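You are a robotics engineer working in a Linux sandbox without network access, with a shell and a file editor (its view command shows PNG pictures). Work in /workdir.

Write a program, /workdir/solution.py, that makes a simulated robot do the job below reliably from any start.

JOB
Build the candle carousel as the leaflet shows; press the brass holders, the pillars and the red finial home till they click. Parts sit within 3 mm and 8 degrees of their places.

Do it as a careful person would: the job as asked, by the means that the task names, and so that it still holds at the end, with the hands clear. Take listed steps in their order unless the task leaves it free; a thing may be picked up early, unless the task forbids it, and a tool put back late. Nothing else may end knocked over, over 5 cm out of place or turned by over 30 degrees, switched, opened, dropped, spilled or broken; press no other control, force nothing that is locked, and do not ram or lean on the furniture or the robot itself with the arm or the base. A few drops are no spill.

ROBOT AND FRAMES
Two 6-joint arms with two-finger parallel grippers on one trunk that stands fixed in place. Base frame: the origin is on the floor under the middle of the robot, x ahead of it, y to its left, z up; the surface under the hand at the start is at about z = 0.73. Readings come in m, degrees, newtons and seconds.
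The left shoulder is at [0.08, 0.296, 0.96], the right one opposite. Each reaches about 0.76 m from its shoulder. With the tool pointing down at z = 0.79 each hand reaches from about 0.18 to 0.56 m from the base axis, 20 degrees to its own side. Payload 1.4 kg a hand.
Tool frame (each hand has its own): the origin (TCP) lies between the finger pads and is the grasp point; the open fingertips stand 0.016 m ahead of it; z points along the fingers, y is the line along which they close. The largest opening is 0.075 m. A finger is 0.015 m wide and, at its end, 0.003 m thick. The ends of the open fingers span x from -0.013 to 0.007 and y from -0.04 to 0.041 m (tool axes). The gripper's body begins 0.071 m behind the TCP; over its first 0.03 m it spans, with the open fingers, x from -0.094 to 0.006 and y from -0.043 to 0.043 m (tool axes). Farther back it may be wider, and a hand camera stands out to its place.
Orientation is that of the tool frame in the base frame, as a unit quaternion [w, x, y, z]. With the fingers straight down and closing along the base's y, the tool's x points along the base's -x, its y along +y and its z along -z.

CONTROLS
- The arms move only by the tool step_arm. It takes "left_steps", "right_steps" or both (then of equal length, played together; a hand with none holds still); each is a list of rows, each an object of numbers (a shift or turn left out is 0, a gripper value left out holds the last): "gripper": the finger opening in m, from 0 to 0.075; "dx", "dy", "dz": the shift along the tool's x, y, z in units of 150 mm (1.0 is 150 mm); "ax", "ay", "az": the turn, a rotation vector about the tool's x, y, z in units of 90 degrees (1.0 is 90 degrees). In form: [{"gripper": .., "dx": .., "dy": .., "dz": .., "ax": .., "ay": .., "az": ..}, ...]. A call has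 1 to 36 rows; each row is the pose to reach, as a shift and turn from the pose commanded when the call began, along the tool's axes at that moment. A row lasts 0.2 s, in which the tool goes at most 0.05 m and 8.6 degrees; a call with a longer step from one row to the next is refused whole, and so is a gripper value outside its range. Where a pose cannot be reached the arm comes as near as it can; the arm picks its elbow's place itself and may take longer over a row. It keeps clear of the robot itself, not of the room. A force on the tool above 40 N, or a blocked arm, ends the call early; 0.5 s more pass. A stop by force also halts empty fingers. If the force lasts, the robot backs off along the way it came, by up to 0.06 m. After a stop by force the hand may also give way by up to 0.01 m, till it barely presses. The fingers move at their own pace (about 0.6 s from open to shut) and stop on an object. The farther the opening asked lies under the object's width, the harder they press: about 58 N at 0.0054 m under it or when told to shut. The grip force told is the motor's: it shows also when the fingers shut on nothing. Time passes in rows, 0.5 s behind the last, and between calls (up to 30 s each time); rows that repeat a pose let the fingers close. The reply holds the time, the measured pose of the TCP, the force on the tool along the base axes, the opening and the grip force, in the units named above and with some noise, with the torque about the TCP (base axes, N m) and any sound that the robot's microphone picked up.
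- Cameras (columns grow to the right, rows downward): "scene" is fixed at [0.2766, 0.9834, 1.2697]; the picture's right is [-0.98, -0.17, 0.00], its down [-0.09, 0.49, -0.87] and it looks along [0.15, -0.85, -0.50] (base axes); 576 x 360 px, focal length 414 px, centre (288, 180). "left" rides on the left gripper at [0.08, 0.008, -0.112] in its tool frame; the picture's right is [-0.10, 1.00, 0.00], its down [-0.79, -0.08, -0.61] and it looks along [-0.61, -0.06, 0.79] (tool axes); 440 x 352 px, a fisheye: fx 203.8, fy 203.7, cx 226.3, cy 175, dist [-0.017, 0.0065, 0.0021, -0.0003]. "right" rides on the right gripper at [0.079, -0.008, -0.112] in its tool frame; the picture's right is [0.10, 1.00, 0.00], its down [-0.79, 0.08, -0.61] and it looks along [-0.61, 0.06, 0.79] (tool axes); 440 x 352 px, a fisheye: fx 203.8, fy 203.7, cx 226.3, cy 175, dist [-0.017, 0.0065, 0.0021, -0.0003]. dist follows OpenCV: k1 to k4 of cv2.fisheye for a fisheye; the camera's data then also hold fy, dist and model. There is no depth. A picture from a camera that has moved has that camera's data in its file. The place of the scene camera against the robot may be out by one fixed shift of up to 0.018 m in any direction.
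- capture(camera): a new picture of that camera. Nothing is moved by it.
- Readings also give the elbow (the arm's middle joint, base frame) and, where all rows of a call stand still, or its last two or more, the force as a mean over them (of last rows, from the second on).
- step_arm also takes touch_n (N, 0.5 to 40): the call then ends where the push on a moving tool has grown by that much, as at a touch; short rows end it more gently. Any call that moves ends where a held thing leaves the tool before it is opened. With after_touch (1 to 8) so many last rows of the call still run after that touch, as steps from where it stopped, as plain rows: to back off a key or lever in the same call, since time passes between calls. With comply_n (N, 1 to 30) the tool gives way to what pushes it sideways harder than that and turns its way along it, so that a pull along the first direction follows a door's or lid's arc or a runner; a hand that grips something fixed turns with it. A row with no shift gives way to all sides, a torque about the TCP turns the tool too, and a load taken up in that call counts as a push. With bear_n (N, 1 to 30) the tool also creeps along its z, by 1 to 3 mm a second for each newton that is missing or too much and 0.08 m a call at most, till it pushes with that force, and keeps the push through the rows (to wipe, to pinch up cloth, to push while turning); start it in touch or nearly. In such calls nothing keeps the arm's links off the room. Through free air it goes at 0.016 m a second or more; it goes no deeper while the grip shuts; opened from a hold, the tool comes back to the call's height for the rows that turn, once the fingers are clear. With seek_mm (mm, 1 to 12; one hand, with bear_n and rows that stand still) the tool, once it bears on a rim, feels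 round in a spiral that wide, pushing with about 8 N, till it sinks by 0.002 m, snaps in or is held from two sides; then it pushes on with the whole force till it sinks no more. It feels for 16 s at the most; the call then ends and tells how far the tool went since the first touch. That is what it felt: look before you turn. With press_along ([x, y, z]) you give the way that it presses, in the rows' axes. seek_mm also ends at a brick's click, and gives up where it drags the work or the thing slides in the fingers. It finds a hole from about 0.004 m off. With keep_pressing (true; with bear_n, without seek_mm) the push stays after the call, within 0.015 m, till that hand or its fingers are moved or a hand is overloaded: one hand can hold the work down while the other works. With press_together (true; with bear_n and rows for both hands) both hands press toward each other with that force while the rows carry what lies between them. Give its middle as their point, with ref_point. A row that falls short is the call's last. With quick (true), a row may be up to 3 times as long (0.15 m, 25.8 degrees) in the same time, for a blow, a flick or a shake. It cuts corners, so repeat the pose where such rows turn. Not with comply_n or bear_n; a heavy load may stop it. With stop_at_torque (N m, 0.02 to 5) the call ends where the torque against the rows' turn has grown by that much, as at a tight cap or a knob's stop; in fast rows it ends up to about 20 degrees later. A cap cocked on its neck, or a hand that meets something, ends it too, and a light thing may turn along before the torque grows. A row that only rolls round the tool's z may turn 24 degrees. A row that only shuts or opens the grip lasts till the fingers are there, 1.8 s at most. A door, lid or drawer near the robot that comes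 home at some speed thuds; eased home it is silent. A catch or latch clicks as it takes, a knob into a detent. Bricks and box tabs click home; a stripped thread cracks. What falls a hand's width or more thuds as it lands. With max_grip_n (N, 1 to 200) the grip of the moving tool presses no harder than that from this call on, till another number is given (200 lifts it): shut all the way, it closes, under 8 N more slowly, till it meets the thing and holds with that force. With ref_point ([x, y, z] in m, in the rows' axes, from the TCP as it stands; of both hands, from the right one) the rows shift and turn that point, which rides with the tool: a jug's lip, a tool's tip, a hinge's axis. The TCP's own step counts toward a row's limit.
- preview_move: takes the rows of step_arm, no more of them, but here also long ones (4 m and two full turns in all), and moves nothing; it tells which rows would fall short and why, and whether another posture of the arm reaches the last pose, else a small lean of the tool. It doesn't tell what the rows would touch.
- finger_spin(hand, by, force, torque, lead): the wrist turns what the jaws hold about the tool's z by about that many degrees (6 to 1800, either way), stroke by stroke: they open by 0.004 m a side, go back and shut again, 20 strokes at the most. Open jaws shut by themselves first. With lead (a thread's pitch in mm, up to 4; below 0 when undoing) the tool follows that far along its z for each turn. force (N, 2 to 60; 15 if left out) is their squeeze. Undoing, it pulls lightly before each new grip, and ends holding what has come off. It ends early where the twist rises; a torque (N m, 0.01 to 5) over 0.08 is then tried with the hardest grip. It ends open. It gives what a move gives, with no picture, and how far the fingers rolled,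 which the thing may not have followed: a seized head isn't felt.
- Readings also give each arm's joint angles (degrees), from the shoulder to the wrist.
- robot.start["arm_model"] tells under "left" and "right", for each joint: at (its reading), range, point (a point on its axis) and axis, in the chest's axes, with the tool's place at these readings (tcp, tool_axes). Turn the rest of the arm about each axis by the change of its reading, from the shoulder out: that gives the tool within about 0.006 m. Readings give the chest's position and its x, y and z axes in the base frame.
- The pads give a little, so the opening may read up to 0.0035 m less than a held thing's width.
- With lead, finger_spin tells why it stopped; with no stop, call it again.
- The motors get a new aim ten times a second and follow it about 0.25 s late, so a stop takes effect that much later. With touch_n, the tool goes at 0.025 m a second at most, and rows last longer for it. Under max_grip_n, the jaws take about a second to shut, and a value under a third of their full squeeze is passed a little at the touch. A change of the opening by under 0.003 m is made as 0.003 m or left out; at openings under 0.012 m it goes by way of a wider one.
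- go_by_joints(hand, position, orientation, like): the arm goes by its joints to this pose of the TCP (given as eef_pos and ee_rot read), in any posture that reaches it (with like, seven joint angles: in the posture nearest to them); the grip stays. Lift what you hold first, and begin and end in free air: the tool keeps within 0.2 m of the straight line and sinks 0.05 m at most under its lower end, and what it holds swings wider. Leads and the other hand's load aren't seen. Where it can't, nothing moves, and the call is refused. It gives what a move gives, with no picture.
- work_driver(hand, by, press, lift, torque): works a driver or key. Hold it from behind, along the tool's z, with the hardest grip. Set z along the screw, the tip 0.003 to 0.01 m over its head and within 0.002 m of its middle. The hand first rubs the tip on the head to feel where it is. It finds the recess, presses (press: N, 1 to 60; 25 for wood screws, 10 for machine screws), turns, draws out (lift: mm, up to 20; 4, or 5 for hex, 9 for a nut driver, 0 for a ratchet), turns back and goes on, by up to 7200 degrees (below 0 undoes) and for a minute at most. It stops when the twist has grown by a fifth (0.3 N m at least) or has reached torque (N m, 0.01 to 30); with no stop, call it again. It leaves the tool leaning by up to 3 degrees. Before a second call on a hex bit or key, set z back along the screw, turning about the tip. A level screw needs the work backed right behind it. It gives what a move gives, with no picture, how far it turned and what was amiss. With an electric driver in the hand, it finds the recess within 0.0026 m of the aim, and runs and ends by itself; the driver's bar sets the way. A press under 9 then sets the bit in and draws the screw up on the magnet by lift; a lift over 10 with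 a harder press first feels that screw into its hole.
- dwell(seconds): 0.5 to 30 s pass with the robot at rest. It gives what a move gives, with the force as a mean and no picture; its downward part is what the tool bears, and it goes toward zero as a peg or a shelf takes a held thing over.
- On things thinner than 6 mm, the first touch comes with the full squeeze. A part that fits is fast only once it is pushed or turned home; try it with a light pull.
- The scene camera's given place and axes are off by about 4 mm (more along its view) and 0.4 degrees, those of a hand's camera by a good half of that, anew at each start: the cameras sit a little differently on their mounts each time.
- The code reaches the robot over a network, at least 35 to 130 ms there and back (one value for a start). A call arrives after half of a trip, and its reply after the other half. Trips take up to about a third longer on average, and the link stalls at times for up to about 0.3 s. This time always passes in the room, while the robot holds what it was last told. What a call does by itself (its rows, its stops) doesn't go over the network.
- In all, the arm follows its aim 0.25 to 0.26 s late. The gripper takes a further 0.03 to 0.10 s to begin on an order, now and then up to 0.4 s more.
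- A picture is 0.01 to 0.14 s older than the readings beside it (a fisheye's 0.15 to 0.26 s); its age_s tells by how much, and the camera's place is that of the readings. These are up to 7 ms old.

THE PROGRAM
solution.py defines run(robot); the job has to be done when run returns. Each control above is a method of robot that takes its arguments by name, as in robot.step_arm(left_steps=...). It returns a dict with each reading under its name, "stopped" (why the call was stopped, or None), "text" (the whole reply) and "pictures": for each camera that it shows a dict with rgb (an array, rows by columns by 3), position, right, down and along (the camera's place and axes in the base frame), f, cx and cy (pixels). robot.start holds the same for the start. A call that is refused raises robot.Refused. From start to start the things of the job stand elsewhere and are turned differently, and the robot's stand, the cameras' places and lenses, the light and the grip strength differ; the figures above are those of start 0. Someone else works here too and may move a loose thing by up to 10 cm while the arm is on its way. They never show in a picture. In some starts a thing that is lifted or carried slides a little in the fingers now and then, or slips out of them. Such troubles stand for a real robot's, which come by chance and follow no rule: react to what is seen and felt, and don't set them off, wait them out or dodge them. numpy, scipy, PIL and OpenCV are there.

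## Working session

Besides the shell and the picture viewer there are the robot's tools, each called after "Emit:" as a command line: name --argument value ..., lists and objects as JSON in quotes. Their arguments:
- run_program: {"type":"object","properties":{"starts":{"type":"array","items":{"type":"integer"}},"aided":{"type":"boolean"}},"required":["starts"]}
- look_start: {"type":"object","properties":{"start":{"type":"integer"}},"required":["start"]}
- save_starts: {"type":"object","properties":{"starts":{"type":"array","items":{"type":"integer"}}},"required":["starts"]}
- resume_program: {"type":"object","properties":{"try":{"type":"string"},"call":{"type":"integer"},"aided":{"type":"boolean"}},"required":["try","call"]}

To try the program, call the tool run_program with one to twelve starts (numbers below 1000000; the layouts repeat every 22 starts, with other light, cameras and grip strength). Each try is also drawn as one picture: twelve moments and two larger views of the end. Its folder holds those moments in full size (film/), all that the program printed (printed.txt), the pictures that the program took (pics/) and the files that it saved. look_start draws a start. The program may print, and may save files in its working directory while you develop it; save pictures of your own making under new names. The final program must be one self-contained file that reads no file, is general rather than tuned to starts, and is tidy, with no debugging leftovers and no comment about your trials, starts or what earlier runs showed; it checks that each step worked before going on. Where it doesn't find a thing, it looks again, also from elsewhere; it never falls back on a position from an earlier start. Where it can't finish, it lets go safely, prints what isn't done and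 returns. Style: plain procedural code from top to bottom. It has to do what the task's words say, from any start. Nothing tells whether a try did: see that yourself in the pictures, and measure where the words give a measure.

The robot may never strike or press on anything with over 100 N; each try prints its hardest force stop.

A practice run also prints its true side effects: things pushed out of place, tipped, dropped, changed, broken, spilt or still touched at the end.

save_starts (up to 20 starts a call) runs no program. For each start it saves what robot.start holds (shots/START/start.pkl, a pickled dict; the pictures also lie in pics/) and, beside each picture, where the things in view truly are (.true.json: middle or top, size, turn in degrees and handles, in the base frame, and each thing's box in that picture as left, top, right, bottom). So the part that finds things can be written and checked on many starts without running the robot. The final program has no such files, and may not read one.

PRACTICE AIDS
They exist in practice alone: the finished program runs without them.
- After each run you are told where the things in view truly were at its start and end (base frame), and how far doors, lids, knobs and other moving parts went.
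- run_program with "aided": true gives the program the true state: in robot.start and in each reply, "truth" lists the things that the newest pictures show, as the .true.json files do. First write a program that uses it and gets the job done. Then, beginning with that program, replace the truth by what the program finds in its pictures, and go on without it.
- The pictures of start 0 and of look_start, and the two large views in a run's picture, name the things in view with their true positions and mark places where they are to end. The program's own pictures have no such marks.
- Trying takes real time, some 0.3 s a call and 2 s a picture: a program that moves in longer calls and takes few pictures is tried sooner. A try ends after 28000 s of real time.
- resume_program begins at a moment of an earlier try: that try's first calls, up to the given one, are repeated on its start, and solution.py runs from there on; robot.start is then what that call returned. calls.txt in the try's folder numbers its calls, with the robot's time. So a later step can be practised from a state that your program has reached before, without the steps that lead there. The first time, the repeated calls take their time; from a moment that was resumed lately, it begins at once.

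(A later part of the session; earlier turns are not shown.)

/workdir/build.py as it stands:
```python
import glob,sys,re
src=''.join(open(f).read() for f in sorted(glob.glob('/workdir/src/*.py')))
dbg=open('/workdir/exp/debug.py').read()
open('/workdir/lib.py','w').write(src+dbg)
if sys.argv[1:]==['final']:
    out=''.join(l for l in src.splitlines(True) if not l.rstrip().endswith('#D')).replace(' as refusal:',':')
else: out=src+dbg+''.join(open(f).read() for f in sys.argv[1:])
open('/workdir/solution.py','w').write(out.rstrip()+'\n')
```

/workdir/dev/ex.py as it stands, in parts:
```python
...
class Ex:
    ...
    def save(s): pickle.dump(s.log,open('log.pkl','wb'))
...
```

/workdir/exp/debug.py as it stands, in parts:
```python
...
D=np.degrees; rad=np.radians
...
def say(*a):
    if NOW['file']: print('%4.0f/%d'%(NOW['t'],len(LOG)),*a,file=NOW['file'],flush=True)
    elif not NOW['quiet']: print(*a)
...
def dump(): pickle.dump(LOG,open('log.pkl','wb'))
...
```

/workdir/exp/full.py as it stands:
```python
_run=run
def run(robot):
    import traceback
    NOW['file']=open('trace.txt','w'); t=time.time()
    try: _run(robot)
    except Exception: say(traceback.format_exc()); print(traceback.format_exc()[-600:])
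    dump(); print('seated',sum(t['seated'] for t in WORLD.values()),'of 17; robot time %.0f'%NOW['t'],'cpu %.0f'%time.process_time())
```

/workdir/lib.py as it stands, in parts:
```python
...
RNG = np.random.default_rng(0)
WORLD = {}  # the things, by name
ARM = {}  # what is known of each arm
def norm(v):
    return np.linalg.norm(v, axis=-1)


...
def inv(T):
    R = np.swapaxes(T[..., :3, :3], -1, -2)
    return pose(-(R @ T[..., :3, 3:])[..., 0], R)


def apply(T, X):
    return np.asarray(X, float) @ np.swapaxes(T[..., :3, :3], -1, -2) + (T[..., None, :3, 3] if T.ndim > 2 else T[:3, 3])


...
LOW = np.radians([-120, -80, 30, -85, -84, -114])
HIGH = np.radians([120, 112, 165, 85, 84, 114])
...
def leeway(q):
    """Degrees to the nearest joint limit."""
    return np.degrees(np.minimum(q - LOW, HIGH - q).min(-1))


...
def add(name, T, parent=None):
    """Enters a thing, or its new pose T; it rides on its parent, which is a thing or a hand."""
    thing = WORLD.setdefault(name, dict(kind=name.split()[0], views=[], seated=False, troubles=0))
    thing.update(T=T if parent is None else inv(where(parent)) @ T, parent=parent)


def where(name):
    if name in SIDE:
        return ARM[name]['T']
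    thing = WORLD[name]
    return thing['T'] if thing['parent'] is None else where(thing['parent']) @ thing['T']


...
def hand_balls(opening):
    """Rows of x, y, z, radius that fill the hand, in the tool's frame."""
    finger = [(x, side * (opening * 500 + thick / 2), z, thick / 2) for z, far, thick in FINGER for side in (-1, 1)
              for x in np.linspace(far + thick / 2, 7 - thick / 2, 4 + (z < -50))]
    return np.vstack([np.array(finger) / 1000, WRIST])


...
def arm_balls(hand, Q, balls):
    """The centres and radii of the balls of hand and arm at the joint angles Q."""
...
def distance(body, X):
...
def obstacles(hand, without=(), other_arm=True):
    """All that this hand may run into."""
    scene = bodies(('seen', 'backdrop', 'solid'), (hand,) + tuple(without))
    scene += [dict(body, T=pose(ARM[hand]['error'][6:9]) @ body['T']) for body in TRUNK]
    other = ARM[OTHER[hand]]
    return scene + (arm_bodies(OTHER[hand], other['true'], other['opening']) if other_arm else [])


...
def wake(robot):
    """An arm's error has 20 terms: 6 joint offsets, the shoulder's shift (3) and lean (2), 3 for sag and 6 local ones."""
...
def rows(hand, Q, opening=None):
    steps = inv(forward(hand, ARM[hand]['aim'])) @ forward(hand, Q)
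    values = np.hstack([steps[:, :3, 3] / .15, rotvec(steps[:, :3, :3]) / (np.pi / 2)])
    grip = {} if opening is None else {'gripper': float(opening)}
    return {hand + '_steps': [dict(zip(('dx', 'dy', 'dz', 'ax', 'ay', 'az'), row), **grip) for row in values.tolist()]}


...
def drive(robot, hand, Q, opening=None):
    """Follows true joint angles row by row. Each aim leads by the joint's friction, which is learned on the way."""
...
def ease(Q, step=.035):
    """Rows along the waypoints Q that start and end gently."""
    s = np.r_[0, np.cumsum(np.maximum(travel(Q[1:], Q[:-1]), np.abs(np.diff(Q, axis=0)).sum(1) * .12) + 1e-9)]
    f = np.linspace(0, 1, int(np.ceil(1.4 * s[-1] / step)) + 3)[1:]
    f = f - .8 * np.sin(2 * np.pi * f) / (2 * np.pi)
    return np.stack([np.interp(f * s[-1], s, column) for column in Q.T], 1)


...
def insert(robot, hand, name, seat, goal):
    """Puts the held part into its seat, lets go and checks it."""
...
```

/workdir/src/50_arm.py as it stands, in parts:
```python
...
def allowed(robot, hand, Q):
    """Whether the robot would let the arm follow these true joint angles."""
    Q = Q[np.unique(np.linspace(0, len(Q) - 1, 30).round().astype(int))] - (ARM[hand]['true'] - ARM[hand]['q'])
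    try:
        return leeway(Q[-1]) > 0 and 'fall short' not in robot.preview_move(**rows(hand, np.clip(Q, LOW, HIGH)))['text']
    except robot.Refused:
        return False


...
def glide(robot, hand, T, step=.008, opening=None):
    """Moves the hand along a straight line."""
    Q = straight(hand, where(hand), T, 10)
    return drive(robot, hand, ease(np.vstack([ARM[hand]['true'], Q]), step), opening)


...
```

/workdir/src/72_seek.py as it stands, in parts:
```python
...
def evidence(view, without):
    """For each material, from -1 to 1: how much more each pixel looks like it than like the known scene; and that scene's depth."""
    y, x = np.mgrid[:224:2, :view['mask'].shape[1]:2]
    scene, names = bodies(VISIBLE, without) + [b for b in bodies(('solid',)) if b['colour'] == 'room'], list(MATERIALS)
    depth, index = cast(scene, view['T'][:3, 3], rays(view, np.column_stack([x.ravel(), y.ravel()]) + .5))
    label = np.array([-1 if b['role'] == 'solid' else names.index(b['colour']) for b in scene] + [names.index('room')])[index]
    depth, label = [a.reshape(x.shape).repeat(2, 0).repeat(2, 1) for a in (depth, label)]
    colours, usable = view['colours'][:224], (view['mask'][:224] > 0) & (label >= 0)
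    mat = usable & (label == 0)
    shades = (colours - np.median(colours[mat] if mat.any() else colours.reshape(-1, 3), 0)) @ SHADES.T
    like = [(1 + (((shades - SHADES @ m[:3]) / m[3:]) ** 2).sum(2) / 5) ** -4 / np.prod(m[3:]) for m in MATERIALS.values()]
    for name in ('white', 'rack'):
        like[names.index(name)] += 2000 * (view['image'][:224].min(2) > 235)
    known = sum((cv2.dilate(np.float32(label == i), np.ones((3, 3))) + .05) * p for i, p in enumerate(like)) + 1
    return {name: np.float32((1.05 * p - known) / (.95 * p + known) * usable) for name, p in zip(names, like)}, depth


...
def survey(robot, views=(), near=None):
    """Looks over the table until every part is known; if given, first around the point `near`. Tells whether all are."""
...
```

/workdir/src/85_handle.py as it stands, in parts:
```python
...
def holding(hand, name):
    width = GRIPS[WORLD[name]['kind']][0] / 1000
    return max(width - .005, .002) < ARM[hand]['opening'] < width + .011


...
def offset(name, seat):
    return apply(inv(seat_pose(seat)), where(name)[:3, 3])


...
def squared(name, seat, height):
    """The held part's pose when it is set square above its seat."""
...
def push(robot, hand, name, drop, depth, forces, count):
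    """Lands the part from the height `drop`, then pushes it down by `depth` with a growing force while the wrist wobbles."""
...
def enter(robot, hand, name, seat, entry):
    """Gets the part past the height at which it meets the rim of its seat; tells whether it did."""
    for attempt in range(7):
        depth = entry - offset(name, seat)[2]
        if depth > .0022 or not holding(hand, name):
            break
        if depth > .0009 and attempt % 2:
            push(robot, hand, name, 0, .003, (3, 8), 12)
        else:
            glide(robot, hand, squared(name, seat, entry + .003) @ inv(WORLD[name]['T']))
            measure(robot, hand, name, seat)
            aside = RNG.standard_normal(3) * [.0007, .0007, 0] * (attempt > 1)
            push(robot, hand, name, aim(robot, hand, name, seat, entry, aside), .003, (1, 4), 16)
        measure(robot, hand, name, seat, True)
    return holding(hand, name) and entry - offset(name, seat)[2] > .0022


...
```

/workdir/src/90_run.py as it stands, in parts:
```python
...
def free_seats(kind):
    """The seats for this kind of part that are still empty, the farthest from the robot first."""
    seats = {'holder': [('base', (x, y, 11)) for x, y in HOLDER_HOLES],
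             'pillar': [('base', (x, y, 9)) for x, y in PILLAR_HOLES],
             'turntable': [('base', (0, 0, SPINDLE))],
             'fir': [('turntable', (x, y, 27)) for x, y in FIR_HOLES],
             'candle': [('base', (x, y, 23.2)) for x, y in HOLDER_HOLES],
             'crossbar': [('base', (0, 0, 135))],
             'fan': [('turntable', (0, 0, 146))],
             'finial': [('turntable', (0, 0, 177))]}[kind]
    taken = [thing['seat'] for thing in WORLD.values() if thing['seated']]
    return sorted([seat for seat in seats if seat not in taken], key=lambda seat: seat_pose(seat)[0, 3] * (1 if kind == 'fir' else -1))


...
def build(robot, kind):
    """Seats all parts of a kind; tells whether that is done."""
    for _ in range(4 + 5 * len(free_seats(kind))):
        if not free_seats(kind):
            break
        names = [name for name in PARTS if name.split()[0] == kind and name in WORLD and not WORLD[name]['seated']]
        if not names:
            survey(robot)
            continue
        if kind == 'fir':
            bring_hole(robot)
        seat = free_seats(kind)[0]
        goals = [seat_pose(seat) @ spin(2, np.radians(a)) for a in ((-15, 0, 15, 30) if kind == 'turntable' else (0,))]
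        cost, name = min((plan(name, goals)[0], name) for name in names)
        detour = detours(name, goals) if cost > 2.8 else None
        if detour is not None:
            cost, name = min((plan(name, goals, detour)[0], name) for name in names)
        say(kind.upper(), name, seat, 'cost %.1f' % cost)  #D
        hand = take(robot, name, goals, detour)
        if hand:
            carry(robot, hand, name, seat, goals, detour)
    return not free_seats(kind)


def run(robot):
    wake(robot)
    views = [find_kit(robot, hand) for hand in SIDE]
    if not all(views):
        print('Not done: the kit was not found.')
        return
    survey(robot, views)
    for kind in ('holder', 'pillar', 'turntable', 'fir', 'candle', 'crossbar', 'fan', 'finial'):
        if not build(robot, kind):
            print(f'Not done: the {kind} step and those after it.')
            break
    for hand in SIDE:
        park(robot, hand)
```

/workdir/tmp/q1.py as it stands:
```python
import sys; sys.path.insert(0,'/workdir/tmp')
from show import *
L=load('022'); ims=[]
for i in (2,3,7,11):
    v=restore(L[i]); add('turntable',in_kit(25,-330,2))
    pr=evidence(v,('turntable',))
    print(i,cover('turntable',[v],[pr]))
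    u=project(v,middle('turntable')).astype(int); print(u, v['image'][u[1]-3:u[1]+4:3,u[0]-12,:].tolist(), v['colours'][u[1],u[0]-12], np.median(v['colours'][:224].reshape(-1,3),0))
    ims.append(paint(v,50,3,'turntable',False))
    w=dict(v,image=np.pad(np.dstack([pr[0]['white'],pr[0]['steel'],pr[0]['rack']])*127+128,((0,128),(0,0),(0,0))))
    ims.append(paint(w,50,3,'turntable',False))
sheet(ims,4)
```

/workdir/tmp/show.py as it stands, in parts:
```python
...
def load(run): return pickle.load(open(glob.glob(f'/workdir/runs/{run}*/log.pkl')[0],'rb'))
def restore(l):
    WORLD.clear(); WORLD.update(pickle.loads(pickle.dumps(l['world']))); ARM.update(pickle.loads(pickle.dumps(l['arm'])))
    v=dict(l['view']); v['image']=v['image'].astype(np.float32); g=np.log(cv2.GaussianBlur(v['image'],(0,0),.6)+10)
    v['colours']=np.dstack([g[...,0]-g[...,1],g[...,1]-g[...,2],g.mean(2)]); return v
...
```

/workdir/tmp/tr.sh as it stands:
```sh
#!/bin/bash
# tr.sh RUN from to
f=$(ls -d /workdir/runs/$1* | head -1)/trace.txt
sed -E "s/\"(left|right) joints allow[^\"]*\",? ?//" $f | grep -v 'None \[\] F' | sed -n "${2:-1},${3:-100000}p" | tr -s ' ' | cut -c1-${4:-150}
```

View /workdir/tmp/a.png

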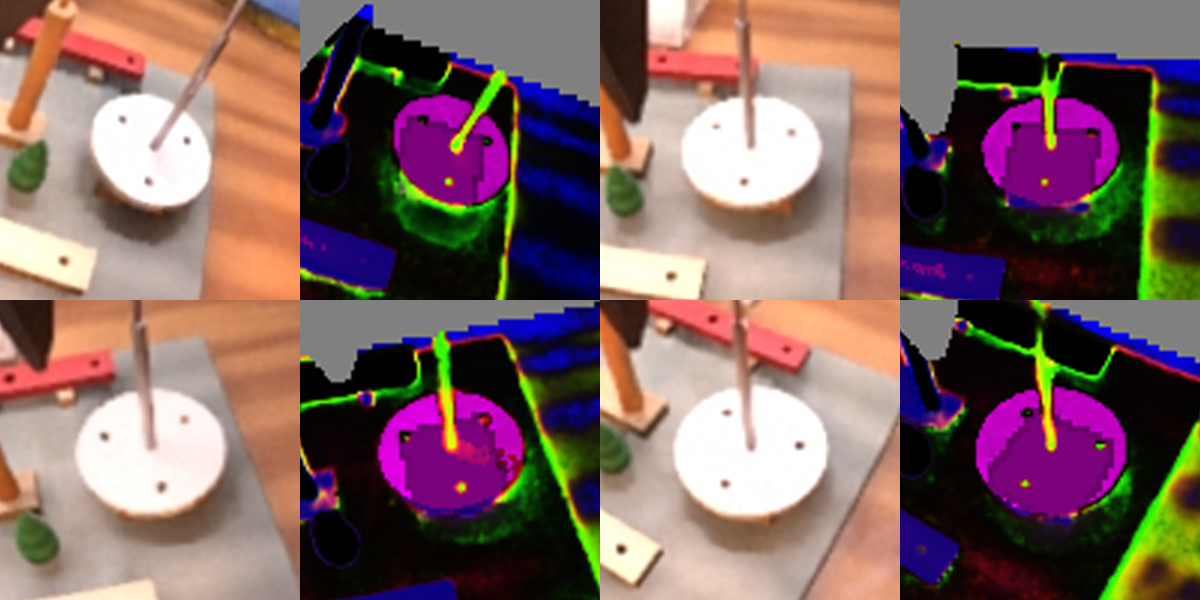

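```bash
cd /workdir && ls runs/022_start6/film; cat > tmp/q2.py <<'E'
import sys; sys.path.insert(0,'/workdir/tmp')
from show import *
L=load('022')
for i in (67,69,81):
    v=restore(L[i])
    A,ra=arm_balls('left',ARM['left']['true'],hand_balls(.02)); B,rb=arm_balls('right',ARM['right']['true'],hand_balls(.075))
    d=norm(A[:,None]-B[None])-ra[:,None]-rb[None]; a,b=np.unravel_index(d.argmin(),d.shape)
    print(i,'gap',d.min()*1000,a,len(A),b,A[a],B[b],apply(inv(where('left')),A[a])*1000,apply(inv(where('right')),B[b])*1000,D(ARM['left']['true']),D(ARM['right']['true']))
    sc=obstacles('right',other_arm=False)
    g=np.array([distance(x,B)-rb for x in sc]); k,j=np.unravel_index(g.argmin(),g.shape); print('  scene gap',g.min()*1000,sc[k]['colour'],sc[k].get('names'),j)
E
python tmp/q2.py; python - <<'E'
from PIL import Image
import glob
f=sorted(glob.glob('/workdir/runs/022_start6/film/*'))
im=Image.open(f[6]); print(f[6],im.size); im.crop((200,0,576,260)).resize((1128,780),Image.BICUBIC).save('/workdir/tmp/b.png')
E
```

```text
00_0s.png
01_54s.png
02_93s.png
03_156s.png
04_252s.png
05_351s.png
06_537s.png
07_701s.png
08_868s.png
09_1076s.png
10_1258s.png
11_1501s.png
67 gap 90.73184399249931 89 116 12 [ 0.39 -0.05  0.88] [ 0.46 -0.13  0.86] [-22.  34. -81.] [-8.25 39.75 10.  ] [-49.66  48.28  78.51  52.56 -12.22  90.04] [  3.75  45.56  84.73  37.41 -64.92 -79.84]
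  scene gap 23.346887814357704 wood ['pillar 1', 'kit'] 55
69 gap 88.95795998117741 89 116 12 [ 0.39 -0.05  0.88] [ 0.46 -0.13  0.86] [-22.  34. -81.] [-8.25 39.75 10.  ] [-49.64  48.84  79.39  50.72 -12.97  90.24] [  3.75  45.54  84.8   37.02 -65.09 -79.85]
  scene gap 22.60302677645272 wood ['pillar 1', 'kit'] 55
81 gap 92.59237447020179 89 116 12 [ 0.39 -0.05  0.87] [ 0.46 -0.13  0.86] [-22.  34. -81.] [-8.25 39.75 10.  ] [-50.15  48.33  82.33  47.3  -13.84  89.76] [  3.65  45.61  84.73  36.55 -65.34 -80.03]
  scene gap 20.7326742292775 wood ['pillar 1', 'kit'] 55
/workdir/runs/022_start6/film/06_537s.png (640, 400)
```

View /workdir/tmp/b.png

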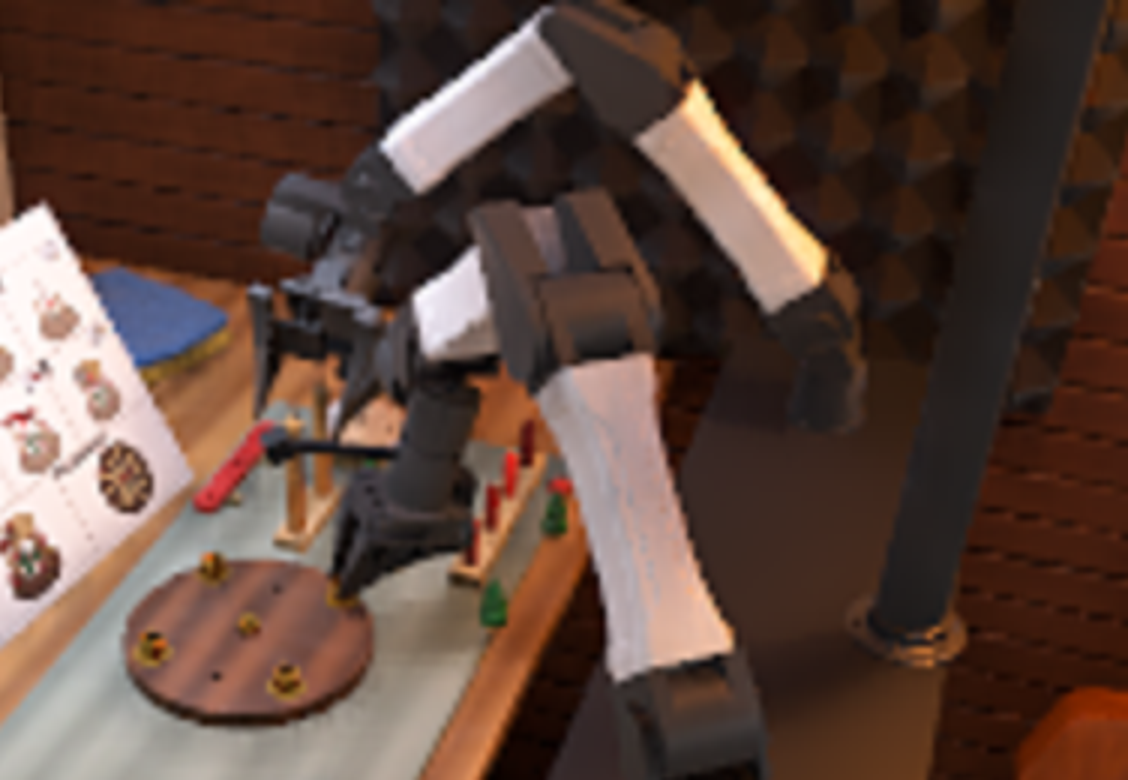

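```bash
cd /workdir && cat > exp/e9.py <<'E'


def run(robot):
    wake(robot); out=[]
    hand='right'
    q0=rad([0,20,100,0,0,0])
    drive(robot,hand,ease(np.array([ARM[hand]['true'],q0])))
    print(D(ARM[hand]['q']))
    for j4 in (-80,-40,0,40,60,80):
        for j5 in (-80,-70,-60,-50,-40,-20,0,40,60,80):
            a=rad([0,20,100,j4,j5,0])
            for s in (-1,1):
                Q=np.vstack([np.linspace(q0,a,7)[1:],[a+rad([0,0,0,0,0,s*k]) for k in range(6,115,6)]])
                try: t=robot.preview_move(**rows(hand,Q))['text']
                except robot.Refused as e: t='REF '+str(e)
                out.append((j4,j5,s,t))
    pickle.dump(out,open('out.pkl','wb'))
    Q=np.linspace(ARM['left']['aim'],rad([-19,75,45,50,-10,20]),12)
    print(robot.preview_move(**rows('left',Q))['text'])
E
python build.py exp/e9.py
```

```text
(no output)
```

Emit:
run_program --starts '[6]'

```text
start 6: the program ran to its end; ended at 19 s after 122 calls; force stops 0; side effects: none; picture: runs/023_start6/film.png
truly, at the start (base frame, m): carousel base middle [0.475, 0.07, 0.757], turned -90.0 degrees; small candle middle [0.33, -0.1, 0.774], turned -90.0 degrees; small candle middle [0.33, -0.16, 0.774], turned -90.0 degrees; small candle middle [0.33, -0.22, 0.774], turned -90.0 degrees; small candle middle [0.33, -0.28, 0.774], turned -90.0 degrees; white turntable middle [0.5, -0.26, 0.837], turned -90.0 degrees; wooden fir middle [0.277, -0.197, 0.76], turned 24.0 degrees; wooden fir middle [0.286, -0.026, 0.772], turned -75.0 degrees; wooden fir middle [0.455, -0.177, 0.772], turned -54.0 degrees; red crossbar middle [0.593, -0.17, 0.759], turned -90.0 degrees; fan wheel middle [0.561, 0.412, 0.757], turned 18.0 degrees; turned pillar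 middle [0.5, -0.095, 0.815], turned -90.0 degrees; turned pillar middle [0.5, -0.16, 0.815], turned -90.0 degrees; brass candle holder middle [0.294, 0.172, 0.756], turned 8.0 degrees; brass candle holder middle [0.3, 0.467, 0.756], turned -169.0 degrees; brass candle holder middle [0.379, 0.338, 0.756], turned -78.0 degrees
truly, at the end (base frame, m): carousel base middle [0.475, 0.07, 0.757], turned -90.0 degrees; small candle middle [0.33, -0.1, 0.774], turned -90.0 degrees; small candle middle [0.33, -0.16, 0.774], turned -90.0 degrees; small candle middle [0.33, -0.22, 0.774], turned -90.0 degrees; small candle middle [0.33, -0.28, 0.774], turned -90.0 degrees; white turntable middle [0.5, -0.26, 0.837], turned -90.0 degrees; wooden fir middle [0.277, -0.197, 0.76], turned 24.0 degrees; wooden fir middle [0.286, -0.026, 0.772], turned -75.0 degrees; wooden fir middle [0.455, -0.177, 0.772], turned -54.0 degrees; red crossbar middle [0.593, -0.17, 0.759], turned -90.0 degrees; fan wheel middle [0.561, 0.412, 0.757], turned 18.0 degrees; turned pillar middle [0.5, -0.095, 0.815], turned -90.0 degrees; turned pillar middle [0.5, -0.16, 0.815], turned -90.0 degrees; brass candle holder middle [0.294, 0.172, 0.756], turned 8.0 degrees; brass candle holder middle [0.3, 0.467, 0.756], turned -169.0 degrees; brass candle holder middle [0.379, 0.338, 0.756], turned -78.0 degrees
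[-0.13 20.16 99.92  0.62 -0.37  0.3 ]
every row is in reach
```

```bash
cd /workdir && python - <<'E'
import pickle,re
o=pickle.load(open('runs/023_start6/out.pkl','rb'))
seen=set()
for j4,j5,s,t in o:
    if 'every row' not in t:
        k=re.sub(r'[\d.\-]+','#',t)
        if k not in seen and len(seen)<5: seen.add(k); print(t[:400])
for j4,j5,s,t in o:
    if 'every row' not in t: print(j4,j5,s,re.findall(r'rows? [\d, to\-and]+',t)[:2],end=' | ')
E
```

```text
right hand would fall short: row 25 (row 25: the arm can't take that pose from this posture; short by 0.002 m and 182.0 degrees; another posture of the arm reaches the last pose)
right hand would fall short: row 25 (row 25: joint 4 at its end (1 is at the shoulder); short by 0.005 m and 336.0 degrees; another posture of the arm reaches the last pose)
-80 -80 -1 ['row 25 ', 'row 25'] | -80 80 1 ['row 25 ', 'row 25'] | 80 -80 1 ['row 25 ', 'row 25'] | 80 80 -1 ['row 25 ', 'row 25'] | 
```

```bash
cd /workdir && python - <<'E'
def sub(f,a,b,n=1):
    s=open(f).read(); assert s.count(a)>=1,(f,a); open(f,'w').write(s.replace(a,b) if n==0 else s.replace(a,b,n))
sub('src/72_seek.py',"""    for name in ('white', 'rack'):
        like[names.index(name)] += 2000 * (view['image'][:224].min(2) > 235)""","""    for name, weight in (('white', 8000), ('rack', 1500)):
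        like[names.index(name)] += weight * (view['image'][:224].min(2) > 230)""")
sub('src/50_arm.py',"""        return leeway(Q[-1]) > 0 and 'fall short' not in robot.preview_move(**rows(hand, np.clip(Q, LOW, HIGH)))['text']
""","""        text = robot.preview_move(**rows(hand, np.clip(Q, LOW, HIGH)))['text']
        if 'fall short' in text or leeway(Q[-1]) <= 0: say('   preview', D(Q[-1]).round(), len(Q), text[:200])  #D
        return leeway(Q[-1]) > 0 and 'fall short' not in text
""")
sub('src/85_handle.py',"""    for attempt in range(7):
        depth = entry - offset(name, seat)[2]
        if depth > .0022 or not holding(hand, name):
            break
        if depth > .0009 and attempt % 2:
            push(robot, hand, name, 0, .003, (3, 8), 12)
        else:
            glide(robot, hand, squared(name, seat, entry + .003) @ inv(WORLD[name]['T']))""","""    landed = False
    for attempt in range(8):
        depth = entry - offset(name, seat)[2]
        if depth > .0022 or not holding(hand, name):
            break
        landed = not (landed and depth > .0009)
        if not landed:
            push(robot, hand, name, 0, .003, (3, 8), 12)
        else:
            glide(robot, hand, squared(name, seat, entry + .004) @ inv(WORLD[name]['T']))""")
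sub('src/90_run.py',"(x, y, 11)) for","(x, y, 11.5)) for")
sub('src/90_run.py',"(x, y, 23.2)) for","(x, y, 23.7)) for")
sub('src/90_run.py',"""    survey(robot, views)
    for kind""","""    survey(robot, views)
    assemble(robot)


def assemble(robot):
    for kind""")
sub('src/90_run.py',"""            break
        names = [""","""            break
        checkpoint(kind)  #D
        names = [""")
s=open('exp/debug.py').read()
s+='''def checkpoint(tag):
    if NOW['file']:
        w={n:dict(t,views=[{k:(x.astype(np.uint8) if k=='image' else x) for k,x in v.items() if k!='colours'} for v in t['views']]) for n,t in WORLD.items()}
        pickle.dump((w,ARM,RNG.bit_generator.state),open('state_%d.pkl'%NOW['calls'],'wb')); say('== call',NOW['calls'],tag)
def load_state(path):
    w,a,r=pickle.load(open(path,'rb')); WORLD.clear(); WORLD.update(w); ARM.update(a); RNG.bit_generator.state=r
    for t in WORLD.values():
        for v in t['views']:
            v['image']=v['image'].astype(np.float32); g=np.log(cv2.GaussianBlur(v['image'],(0,0),.6)+10); v['colours']=np.dstack([g[...,0]-g[...,1],g[...,1]-g[...,2],g.mean(2)])
class Counted:
    def __init__(s,r): s.r=r; s.start=r.start; s.Refused=r.Refused
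    def __getattr__(s,k):
        def f(**kw):
            NOW['calls']+=1; return getattr(s.r,k)(**kw)
        return f
NOW['calls']=0
'''
open('exp/debug.py','w').write(s)
open('exp/full.py','w').write('''_run=run
RESUME=None
def run(robot):
    import traceback
    NOW['file']=open('trace.txt','w'); t=time.time(); robot=Counted(robot)
    try:
        if RESUME: load_state(RESUME); NOW['calls']=int(RESUME.split('_')[-1][:-4]); assemble(robot)
        else: _run(robot)
    except Exception: say(traceback.format_exc()); print(traceback.format_exc()[-600:])
    dump(); print('seated',sum(t['seated'] for t in WORLD.values()),'of 17; robot time %.0f'%NOW['t'],'cpu %.0f'%time.process_time(),'wall %.0f'%(time.time()-t))
''')
s=open('build.py').read()
s=s.replace("else: out=src+dbg+''.join(open(f).read() for f in sys.argv[1:])","""else: out=src+dbg+''.join(open(f).read() if f.endswith('.py') else f+'\\n' if '=' in f else 'RESUME=%r\\n'%glob.glob('/workdir/runs/%s*/state_%s.pkl'%tuple(f.split(':')))[0] for f in sys.argv[1:])""")
open('build.py','w').write(s)
open('tmp/ed.py','w').write('''def sub(f,a,b):
    import glob
    f=glob.glob('/workdir/src/'+f+'*')[0] if '/' not in f else f
    s=open(f).read(); assert s.count(a)==1,(f,s.count(a),a); open(f,'w').write(s.replace(a,b))
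''')
E
python build.py exp/full.py && python tmp/q1.py | grep float
```

```text
2 (np.float32(693.72314), np.int64(1350))
3 (np.float32(777.2887), np.int64(1521))
7 (np.float32(1011.36926), np.int64(1809))
11 (np.float32(1072.8433), np.int64(1899))
```

Emit:
run_program --starts '[6,7,2]'

```text
start 6: the program ran to its end; ended at 1278 s after 706 calls; force stops 0; side effects: none; picture: runs/024_start6/film.png
truly, at the start (base frame, m): carousel base middle [0.475, 0.07, 0.757], turned -90.0 degrees; small candle middle [0.33, -0.1, 0.774], turned -90.0 degrees; small candle middle [0.33, -0.16, 0.774], turned -90.0 degrees; small candle middle [0.33, -0.22, 0.774], turned -90.0 degrees; small candle middle [0.33, -0.28, 0.774], turned -90.0 degrees; white turntable middle [0.5, -0.26, 0.837], turned -90.0 degrees; wooden fir middle [0.277, -0.197, 0.76], turned 24.0 degrees; wooden fir middle [0.286, -0.026, 0.772], turned -75.0 degrees; wooden fir middle [0.455, -0.177, 0.772], turned -54.0 degrees; red crossbar middle [0.593, -0.17, 0.759], turned -90.0 degrees; fan wheel middle [0.561, 0.412, 0.757], turned 18.0 degrees; turned pillar middle [0.5, -0.095, 0.815], turned -90.0 degrees; turned pillar middle [0.5, -0.16, 0.815], turned -90.0 degrees; brass candle holder middle [0.294, 0.172, 0.756], turned 8.0 degrees; brass candle holder middle [0.3, 0.467, 0.756], turned -169.0 degrees; brass candle holder middle [0.379, 0.338, 0.756], turned -78.0 degrees
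truly, at the end (base frame, m): carousel base middle [0.479, 0.074, 0.757], turned -93.0 degrees; small candle middle [0.33, -0.1, 0.774], turned -90.0 degrees; small candle middle [0.33, -0.16, 0.774], turned -90.0 degrees; small candle middle [0.33, -0.22, 0.774], turned -90.0 degrees; small candle middle [0.33, -0.28, 0.774], turned -90.0 degrees; white turntable middle [0.48, 0.077, 0.841], turned -114.0 degrees; wooden fir middle [0.46, 0.13, 0.785], turned -120.0 degrees; wooden fir middle [0.429, 0.113, 0.775], turned -23.0 degrees; wooden fir middle [0.338, -0.059, 0.753], turned -51.0 degrees; red crossbar middle [0.593, -0.17, 0.759], turned -90.0 degrees; fan wheel middle [0.561, 0.412, 0.757], turned 18.0 degrees; turned pillar middle [0.482, 0.139, 0.821], turned -32.0 degrees; turned pillar middle [0.475, 0.008, 0.821], turned -81.0 degrees; brass candle holder middle [0.543, 0.131, 0.768], turned -87.0 degrees; brass candle holder middle [0.537, 0.01, 0.768], turned -82.0 degrees; brass candle holder middle [0.42, 0.138, 0.769], turned 165.0 degrees
Not done: the fir step and those after it.
seated 9 of 17; robot time 1278 cpu 155 wall 1966

start 7: the program ran to its end; ended at 470 s after 271 calls; force stops 0; side effects: none; picture: runs/024_start7/film.png
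truly, at the start (base frame, m): carousel base middle [0.425, 0.07, 0.757], turned -90.0 degrees; small candle middle [0.28, -0.1, 0.774], turned -90.0 degrees; small candle middle [0.28, -0.16, 0.774], turned -90.0 degrees; small candle middle [0.28, -0.22, 0.774], turned -90.0 degrees; small candle middle [0.28, -0.28, 0.774], turned -90.0 degrees; white turntable middle [0.52, -0.385, 0.812], turned -156.0 degrees; wooden fir middle [0.283, 0.068, 0.772], turned 56.0 degrees; wooden fir middle [0.245, 0.004, 0.772], turned -116.0 degrees; wooden fir middle [0.317, -0.223, 0.772], turned -3.0 degrees; red crossbar middle [0.543, -0.17, 0.759], turned -90.0 degrees; fan wheel middle [0.474, 0.42, 0.757], turned 5.0 degrees; turned pillar middle [0.45, -0.095, 0.815], turned -90.0 degrees; turned pillar middle [0.45, -0.16, 0.815], turned -90.0 degrees; brass candle holder middle [0.206, 0.456, 0.744], turned -88.0 degrees; brass candle holder middle [0.264, 0.189, 0.756], turned 77.0 degrees; brass candle holder middle [0.328, 0.325, 0.756], turned -146.0 degrees
truly, at the end (base frame, m): carousel base middle [0.425, 0.07, 0.757], turned -90.0 degrees; small candle middle [0.28, -0.1, 0.774], turned -90.0 degrees; small candle middle [0.28, -0.16, 0.774], turned -90.0 degrees; small candle middle [0.28, -0.22, 0.774], turned -90.0 degrees; small candle middle [0.28, -0.28, 0.774], turned -90.0 degrees; white turntable middle [0.52, -0.385, 0.812], turned -156.0 degrees; wooden fir middle [0.283, 0.068, 0.772], turned 56.0 degrees; wooden fir middle [0.245, 0.004, 0.772], turned -116.0 degrees; wooden fir middle [0.317, -0.223, 0.772], turned -3.0 degrees; red crossbar middle [0.543, -0.17, 0.759], turned -90.0 degrees; fan wheel middle [0.474, 0.42, 0.757],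 turned 5.0 degrees; turned pillar middle [0.45, -0.095, 0.815], turned -90.0 degrees; turned pillar middle [0.45, -0.16, 0.815], turned -90.0 degrees; brass candle holder middle [0.206, 0.456, 0.744], turned -88.0 degrees; brass candle holder middle [0.486, 0.009, 0.767], turned 150.0 degrees; brass candle holder middle [0.486, 0.131, 0.768], turned 94.0 degrees
Not done: the holder step and those after it.
seated 2 of 17; robot time 470 cpu 124 wall 693

start 2: the program ran to its end; ended at 948 s after 532 calls; force stops 1, the hardest at 40 N; side effects: none; picture: runs/024_start2/film.png
truly, at the start (base frame, m): carousel base middle [0.525, 0.07, 0.757], turned -90.0 degrees; small candle middle [0.38, -0.1, 0.774], turned -90.0 degrees; small candle middle [0.38, -0.16, 0.774], turned -90.0 degrees; small candle middle [0.38, -0.22, 0.774], turned -90.0 degrees; small candle middle [0.38, -0.28, 0.774], turned -90.0 degrees; white turntable middle [0.55, -0.26, 0.837], turned -90.0 degrees; wooden fir middle [0.5, -0.073, 0.772], turned -96.0 degrees; wooden fir middle [0.326, -0.193, 0.76], turned -176.0 degrees; wooden fir middle [0.497, -0.117, 0.772], turned 2.0 degrees; red crossbar middle [0.643, -0.17, 0.759], turned -90.0 degrees; fan wheel middle [0.565, 0.321, 0.757], turned 88.0 degrees; turned pillar middle [0.55, -0.095, 0.815], turned -90.0 degrees; turned pillar middle [0.55, -0.16, 0.815], turned -90.0 degrees; brass candle holder middle [0.308, 0.313, 0.744], turned -142.0 degrees; brass candle holder middle [0.379, 0.189, 0.756], turned 78.0 degrees; brass candle holder middle [0.363, -0.005, 0.756], turned 133.0 degrees
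truly, at the end (base frame, m): carousel base middle [0.525, 0.069, 0.757], turned -90.0 degrees; small candle middle [0.38, -0.1, 0.774], turned -90.0 degrees; small candle middle [0.38, -0.16, 0.774], turned -90.0 degrees; small candle middle [0.38, -0.22, 0.774], turned -90.0 degrees; small candle middle [0.38, -0.28, 0.774], turned -90.0 degrees; white turntable middle [0.55, -0.26, 0.837], turned -90.0 degrees; wooden fir middle [0.5, -0.073, 0.772], turned -96.0 degrees; wooden fir middle [0.326, -0.193, 0.76], turned -176.0 degrees; wooden fir middle [0.497, -0.117, 0.772], turned 2.0 degrees; red crossbar middle [0.643, -0.17, 0.759], turned -90.0 degrees; fan wheel middle [0.548, 0.381, 0.757], turned 89.0 degrees; turned pillar middle [0.55, -0.095, 0.815], turned -90.0 degrees; turned pillar middle [0.55, -0.16, 0.815], turned -90.0 degrees; brass candle holder middle [0.308, 0.313, 0.744], turned -142.0 degrees; brass candle holder middle [0.586, 0.009, 0.768], turned -29.0 degrees; brass candle holder middle [0.463, 0.13, 0.768], turned -3.0 degrees
Not done: the holder step and those after it.
seated 3 of 17; robot time 948 cpu 142 wall 1247
```

```bash
cd /workdir; tmp/tr.sh 024_start6 | grep -v -E 'examine|look ' | awk -F/ '$1>560' | head -170
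```

```text
 564/80 pushed 8 N reads [-0.4 1.7 3.3] F [-2. 0. 10.]
 565/82 measure 0.56 off [-0. 0.9 5.7] tilt [0.1 0.2] F [ 1. -0. -2.] TT 
 569/82 pushed 9 N reads [-0.4 2.3 2.9] F [-1. 1. 13.]
 573/82 pushed 15 N reads [-2. 2. 0.1] F [-3. 3. 20.]
 577/82 !! left None ['heard: snap'] F [-3.3 0.7 24.2]
 577/82 pushed 21 N reads [-3.4 1.5 -4.9] F [-3. 1. 24.]
 582/84 SEATED? holder 1 click True share 0.79 off [0. 0.2 0.6] tilt [-0.9 0.1]
 582/84 == call 363 pillar
 582/84 PILLAR pillar 0 ('base', (0, 66, 9)) cost 0.8
 582/84 plan pillar 0 [ 25. -165. 3.] t0 h0 cost 0.8 left lean 35/0 at [ 0. 0. 62.]
 596/85 plan pillar 0 [ 25. -165. 3.] t1 h-46 cost 0.8 left lean 35/0 at [-0. -0. 62.]
 603/86 at pillar 0 share 0.77 cover 0.42 [-0.1 0.1 -0. 0.3 0.4 0. ] miss [-4.66 -2.23 -3.82]
 613/87 held pillar 0 opening 16.6 share 0.82 moved [-1.8 0.5 1.8 -0.2 -1.7 0.3] lean 34/0 at [ 1. -1. 63.]
 613/87 carry pillar 0 cost 0.8 to seat
 626/89 measure 0.79 off [-2.6 -1.2 23.1] tilt [1.1 0.1] F [-0. -0. 1.] TT 
 630/91 measure 0.72 off [-0.7 -0. 14.2] tilt [0.1 0. ] F [ 0. -1. 1.] TT 
 636/91 aimed [-0.3 0.3] from 4.3
 641/91 pushed 4 N reads [-1.4 0.4 0.4] F [1. 1. 2.]
 642/93 measure 0.81 off [0.2 0.7 1. ] tilt [ 0.3 -0.6] F [-0. 1. -1.] TT 
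 646/93 !! left None ['heard: snap'] F [-4. 2.2 12. ]
 646/93 pushed 9 N reads [-2.1 0.3 -3.4] F [-4. 2. 12.]
 652/95 SEATED? pillar 0 click True share 0.75 off [ 0.1 -0.6 0.2] tilt [0.8 0.1]
 652/95 == call 406 pillar
 652/95 PILLAR pillar 1 ('base', (0, -66, 9)) cost 0.4
 652/95 plan pillar 1 [ 25. -230. 3.] t0 h0 cost 0.4 right lean 14/0 at [-0. -0. 62.]
 668/96 plan pillar 1 [ 26. -230. 3.] t0 h-33 cost 0.4 right lean 14/-0 at [ 0. -0. 62.]
 674/97 at pillar 1 share 0.77 cover 0.48 [ 0.2 0. -0.3 -0.1 0.2 0. ] miss [-3.23 1.93 -5.41]
 684/98 held pillar 1 opening 16.6 share 0.85 moved [-0.2 -0.4 1.3 0.2 0.6 -0.2] lean 15/0 at [ 2. 1. 70.]
 684/98 carry pillar 1 cost 0.6 to seat
 697/100 measure 0.79 off [-1.6 -3.1 20.2] tilt [0.9 0.8] F [-0. -1. 0.] TT 
 701/102 measure 0.80 off [-2.7 -2.5 10.8] tilt [1. 0.8] F [4. 2. 0.] TT 
 708/102 aimed [0.5 0.4] from -0.2
 711/102 pushed 4 N reads [-1. -1.5 -0.4] F [-4. -2. 4.]
 713/104 measure 0.76 off [0.9 0.1 4.8] tilt [0.4 0.2] F [-3. -2. -1.] TT 
 717/104 pushed 9 N reads [-1.1 -1.7 -1.8] F [-2. -0. 11.]
 721/104 !! right None ['heard: snap'] F [-7.7 -5. 18.6]
 721/104 pushed 15 N reads [-1.7 -2. -3.5] F [-8. -5. 19.]
 727/106 SEATED? pillar 1 click True share 0.76 off [ 0.2 -0.8 0. ] tilt [ 0. -0.1]
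 727/106 == call 451 turntable
 727/106 TURNTABLE turntable ('base', (0, 0, 7)) cost 1.0
 727/106 plan turntable [ 26. -331. 3.] t1 h95 cost 1.0 right lean 35/-0 at [-0. -0. 95.]
 746/107 plan turntable [ 25. -330. 2.] t0 h26 cost 1.0 right lean 35/-0 at [-0. -0. 95.]
 752/108 at turntable share 0.56 cover 0.23 [ 0.4 -0.2 0.1 -0.4 0.4 0.2] miss [-0.88 -0.62 -2.15]
 762/109 held turntable opening 6.8 share 0.63 moved [-0.9 0.1 -0.4 -0.4 0.8 -0.6] lean 39/0 at [ 3. 2. 99.]
 762/109 carry turntable cost 1.4 to seat
 782/111 measure 0.65 off [-2.5 -5.4 29.1] tilt [0.4 1.4] F [-3. -3. -0.] TT [0.4 1.4]
 785/113 measure 0.62 off [-2.1 -0.7 26. ] tilt [0.2 0.5] F [ 1. 1. -0.] TT [0.2 0.5]
 791/113 aimed [-0.2 -0.3] from 3.9
 795/113 pushed 4 N reads [-1. -1.9 4.6] F [1. 1. 1.]
 797/115 measure 0.69 off [-0.2 -0.5 5.3] tilt [0.5 0.7] F [ 2. 1. -0.] TT [0.5 0.7]
 801/115 pushed 3 N reads [-1. -1.4 -2.7] F [-1. -1. 5.]
 802/117 measure 0.73 off [-0.4 -0.5 -1. ] tilt [0.9 0.9] F [-0. 1. -1.] TT [0.9 0.9]
 809/119 SEATED? turntable click False share 0.70 off [-0.5 -0.6 -1. ] tilt [2.1 1.7]
 809/119 == call 498 fir
 809/119 hole at -17
 809/119 FIR fir 1 ('turntable', (np.float64(-31.0), np.float64(3.796405077356795e-15), 27)) cost 0.6
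 809/119 plan fir 1 [-189. -96. -0.] t0 h-170 cost 0.6 left lean -7/-0 at [ 0. 0. 23.]
 832/120 plan fir 1 [-189. -95. -0.] t1 h-154 cost 0.6 left lean -7/-0 at [ 0. 0. 23.]
 838/121 at fir 1 share 0.73 cover 0.64 [-0.2 -0.2 0.2 -0.2 0.5 0. ] miss [-2.39 1.88 0.6 ]
 846/122 held fir 1 opening 24.5 share 0.75 moved [ 0.4 -0.1 -1.4 0.7 -0.3 0.1] lean -7/0 at [ 1. 0. 22.]
 846/122 carry fir 1 cost 0.5 to seat
 858/125 measure 0.59 off [-6.1 -4.2 17. ] tilt [0.9 1.7] F [-2. 0. 0.] TT [2.3 1.4]
 862/127 measure 0.62 off [ 0.9 0.7 10.7] tilt [-0.3 0. ] F [-2. 2. 1.] TT [2.3 1.2]
 867/127 aimed [-0.2 -0.2] from 4.0
 872/127 pushed 4 N reads [-2.2 -0.9 -3. ] F [ 0. -1. 5.]
 873/129 measure 0.56 off [-0.1 -0.3 -1.1] tilt [3.1 1.2] F [0. 0. 0.] TT [-0.4 1.1]
 880/131 SEATED? fir 1 click False share 0.59 off [-0.7 -0. -2. ] tilt [-0.6 0.6]
 880/131 == call 539 fir
 880/131 hole at 105
 924/133 stroke left -95
 924/133 hole at -33
 924/133 FIR fir 0 ('turntable', (np.float64(15.500000000000004), np.float64(-26.846787517317598), 27)) cost 1.3
 924/133 plan fir 0 [ -20. -247. 0.] t1 h-166 cost 1.3 right lean 42/-0 at [-1. -2. 26.]
 941/134 plan fir 0 [ -19. -247. -0.] t1 h-144 cost 1.3 right lean 42/0 at [-1. -2. 26.]
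 947/135 at fir 0 share 0.71 cover 0.04 [ 0.4 1. -0.5 -0.2 0.3 0. ] miss [ 0.87 -0.56 -2.2 ]
 957/136 held fir 0 opening 24.8 share 0.62 moved [ 0.3 -1.2 -0.6 2.3 -0.5 -2.1] lean 42/3 at [-1. -1. 21.]
 957/136 carry fir 0 cost 2.4 to seat
 975/139 measure 0.50 off [-1.8 0.3 17.8] tilt [ 0.2 -4.2] F [-3. -2. 1.] TT [ 2.1 -2. ]
 979/141 measure 0.55 off [-1.7 -2.7 7.3] tilt [-1.7 1.7] F [ 1. 3. -0.] TT [ 0.6 -1.7]
 988/141 aimed [-0.3 -0.4] from 0.3
 993/141 pushed 4 N reads [ 5. 1.6 -2.1] F [-0. 1. 4.]
 994/143 measure 0.60 off [9.4 6.4 0.1] tilt [-3.8 1.1] F [ 1. 1. -1.] TT [-0.4 -1.4]
1000/145 SEATED? fir 0 click False share 0.42 off [ 2.9 1.6 -0.2] tilt [6.3 5.1]
1000/145 == call 599 fir
1000/145 hole at -30
1000/145 FIR fir 0 ('turntable', (np.float64(15.500000000000004), np.float64(-26.846787517317598), 27)) cost 1.3
1000/145 plan fir 0 [-28. 13. 33.] t10 h-111 cost 1.3 left lean 42/-0 at [-2. -1. 26.]
1022/146 LOST fir 0 [-26. 9. 32.] t6 h-134
1032/148 == call 615 fir
1032/148 hole at -30
1032/148 FIR fir 2 ('turntable', (np.float64(15.500000000000004), np.float64(-26.846787517317598), 27)) cost 1.7
1032/148 plan fir 2 [-198. -267. -12.] t1 h-149 cost 1.7 left lean 42/-0 at [-1. 2. 26.]
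1043/149 plan fir 2 [-198. -267. -13.] t0 h171 cost 1.9 right lean -35/0 at [-1. 2. 26.]
1062/150 plan fir 2 [-198. -268. -13.] t0 h140 cost 1.9 right lean -35/0 at [-1. 2. 26.]
1068/151 at fir 2 share 0.55 cover 0.71 [ 0.2 0.7 0.4 0.4 -0.5 0. ] miss [0.55 1.06 0.58]
1078/152 held fir 2 opening 24.5 share 0.58 moved [ 0.4 0.5 0.5 -1. -0.2 -0.7] lean -35/-1 at [-1. 3. 26.]
1078/152 carry fir 2 cost 1.7 to seat
1098/155 measure 0.53 off [-23.1 0.2 21.4] tilt [-1.9 1.6] F [-3. -3. 0.] TT [-1.6 -2.1]
1106/157 measure 0.54 off [-1.1 -3. 6.9] tilt [0.4 1.4] F [ 2. 3. -1.] TT [-2.9 -1.6]
1111/157 aimed [ 0. -0.1] from 2.6
1116/157 pushed 4 N reads [ 2.6 -0.6 4.1] F [-1. 0. 6.]
1117/159 measure 0.56 off [8.4 7.6 7.1] tilt [-1. -0.1] F [-1. 0. 1.] TT [-3.5 -1.8]
1121/161 measure 0.55 off [ 2.6 1.9 12.5] tilt [-0.1 0.5] F [-2. -3. -0.] TT [-3.9 -1.7]
1126/161 aimed [-0.2 0.2] from 4.9
1131/161 pushed 4 N reads [ 3.6 -1.3 -1.6] F [-1. -2. 5.]
1132/163 measure 0.56 off [ 1.2 -0.3 -0.1] tilt [-0.2 1.9] F [0. 1. 0.] TT [-4.2 -1.6]
1138/165 SEATED? fir 2 click False share 0.56 off [0.2 0.9 0.2] tilt [-0.1 0.5]
1138/165 == call 674 fir
1138/165 hole at 114
1198/167 stroke left -112
1198/167 hole at -142
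1234/169 stroke left 132
1234/169 hole at -14
1234/169 FIR fir 0 ('turntable', (np.float64(15.500000000000004), np.float64(26.846787517317598), 27)) cost inf
1234/169 plan fir 0 [-38. 31. 33.] t91 h88 cost inf None 
1234/169 == call 703 fir
1234/169 hole at -14
1234/169 FIR fir 0 ('turntable', (np.float64(15.500000000000004), np.float64(26.846787517317598), 27)) cost inf
1234/169 plan fir 0 [-38. 31. 33.] t91 h88 cost inf None 
1234/169 == call 703 fir
1234/169 hole at -14
1234/169 FIR fir 0 ('turntable', (np.float64(15.500000000000004), np.float64(26.846787517317598), 27)) cost inf
1234/169 plan fir 0 [-38. 31. 33.] t91 h88 cost inf None 
1234/169 == call 703 fir
1234/169 hole at -14
1234/169 FIR fir 0 ('turntable', (np.float64(15.500000000000004), np.float64(26.846787517317598), 27)) cost inf
1234/169 plan fir 0 [-38. 31. 33.] t91 h88 cost inf None 
1234/169 == call 703 fir
1234/169 hole at -14
1234/169 FIR fir 0 ('turntable', (np.float64(15.500000000000004), np.float64(26.846787517317598), 27)) cost inf
1234/169 plan fir 0 [-38. 31. 33.] t91 h88 cost inf None 
1234/169 == call 703 fir
1234/169 hole at -14
1234/169 FIR fir 0 ('turntable', (np.float64(15.500000000000004), np.float64(26.846787517317598), 27)) cost inf
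1234/169 plan fir 0 [-38. 31. 33.] t91 h88 cost inf None 
1234/169 == call 703 fir
1234/169 hole at -14
1234/169 FIR fir 0 ('turntable', (np.float64(15.500000000000004), np.float64(26.846787517317598), 27)) cost inf
1234/169 plan fir 0 [-38. 31. 33.] t91 h88 cost inf None 
1234/169 == call 703 fir
1234/169 hole at -14
1234/169 FIR fir 0 ('turntable', (np.float64(15.500000000000004), np.float64(26.846787517317598), 27)) cost inf
1234/169 plan fir 0 [-38. 31. 33.] t91 h88 cost inf None 
1234/169 == call 703 fir
1234/169 hole at -14
1234/169 FIR fir 0 ('turntable', (np.float64(15.500000000000004), np.float64(26.846787517317598), 27)) cost inf
1234/169 plan fir 0 [-38. 31. 33.] t91 h88 cost inf None 
1234/169 == call 703 fir
1234/169 hole at -14
1234/169 FIR fir 0 ('turntable', (np.float64(15.500000000000004), np.float64(26.846787517317598), 27)) cost inf
1234/169 plan fir 0 [-38. 31. 33.] t91 h88 cost inf None 
1234/169 == call 703 fir
1234/169 hole at -14
1234/169 FIR fir 0 ('turntable', (np.float64(15.500000000000004), np.float64(26.846787517317598), 27)) cost inf
1234/169 plan fir 0 [-38. 31. 33.] t91 h88 cost inf None 
1234/169 == call 703 fir
1234/169 hole at -14
1234/169 FIR fir 0 ('turntable', (np.float64(15.500000000000004), np.float64(26.846787517317598), 27)) cost inf
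1234/169 plan fir 0 [-38. 31. 33.] t91 h88 cost inf None 
1234/169 == call 703 fir
1234/169 hole at -14
1234/169 FIR fir 0 ('turntable', (np.float64(15.500000000000004), np.float64(26.846787517317598), 27)) cost inf
1234/169 plan fir 0 [-38. 31. 33.] t91 h88 cost inf None 
1234/169 == call 703 fir
1234/169 hole at -14
1234/169 FIR fir 0 ('turntable', (np.float64(15.500000000000004), np.float64(26.846787517317598), 27)) cost inf
1234/169 plan fir 0 [-38. 31. 33.] t91 h88 cost inf None 
1234/169 == call 703 fir
1234/169 hole at -14
1234/169 FIR fir 0 ('turntable', (np.float64(15.500000000000004), np.float64(26.846787517317598), 27)) cost inf
```

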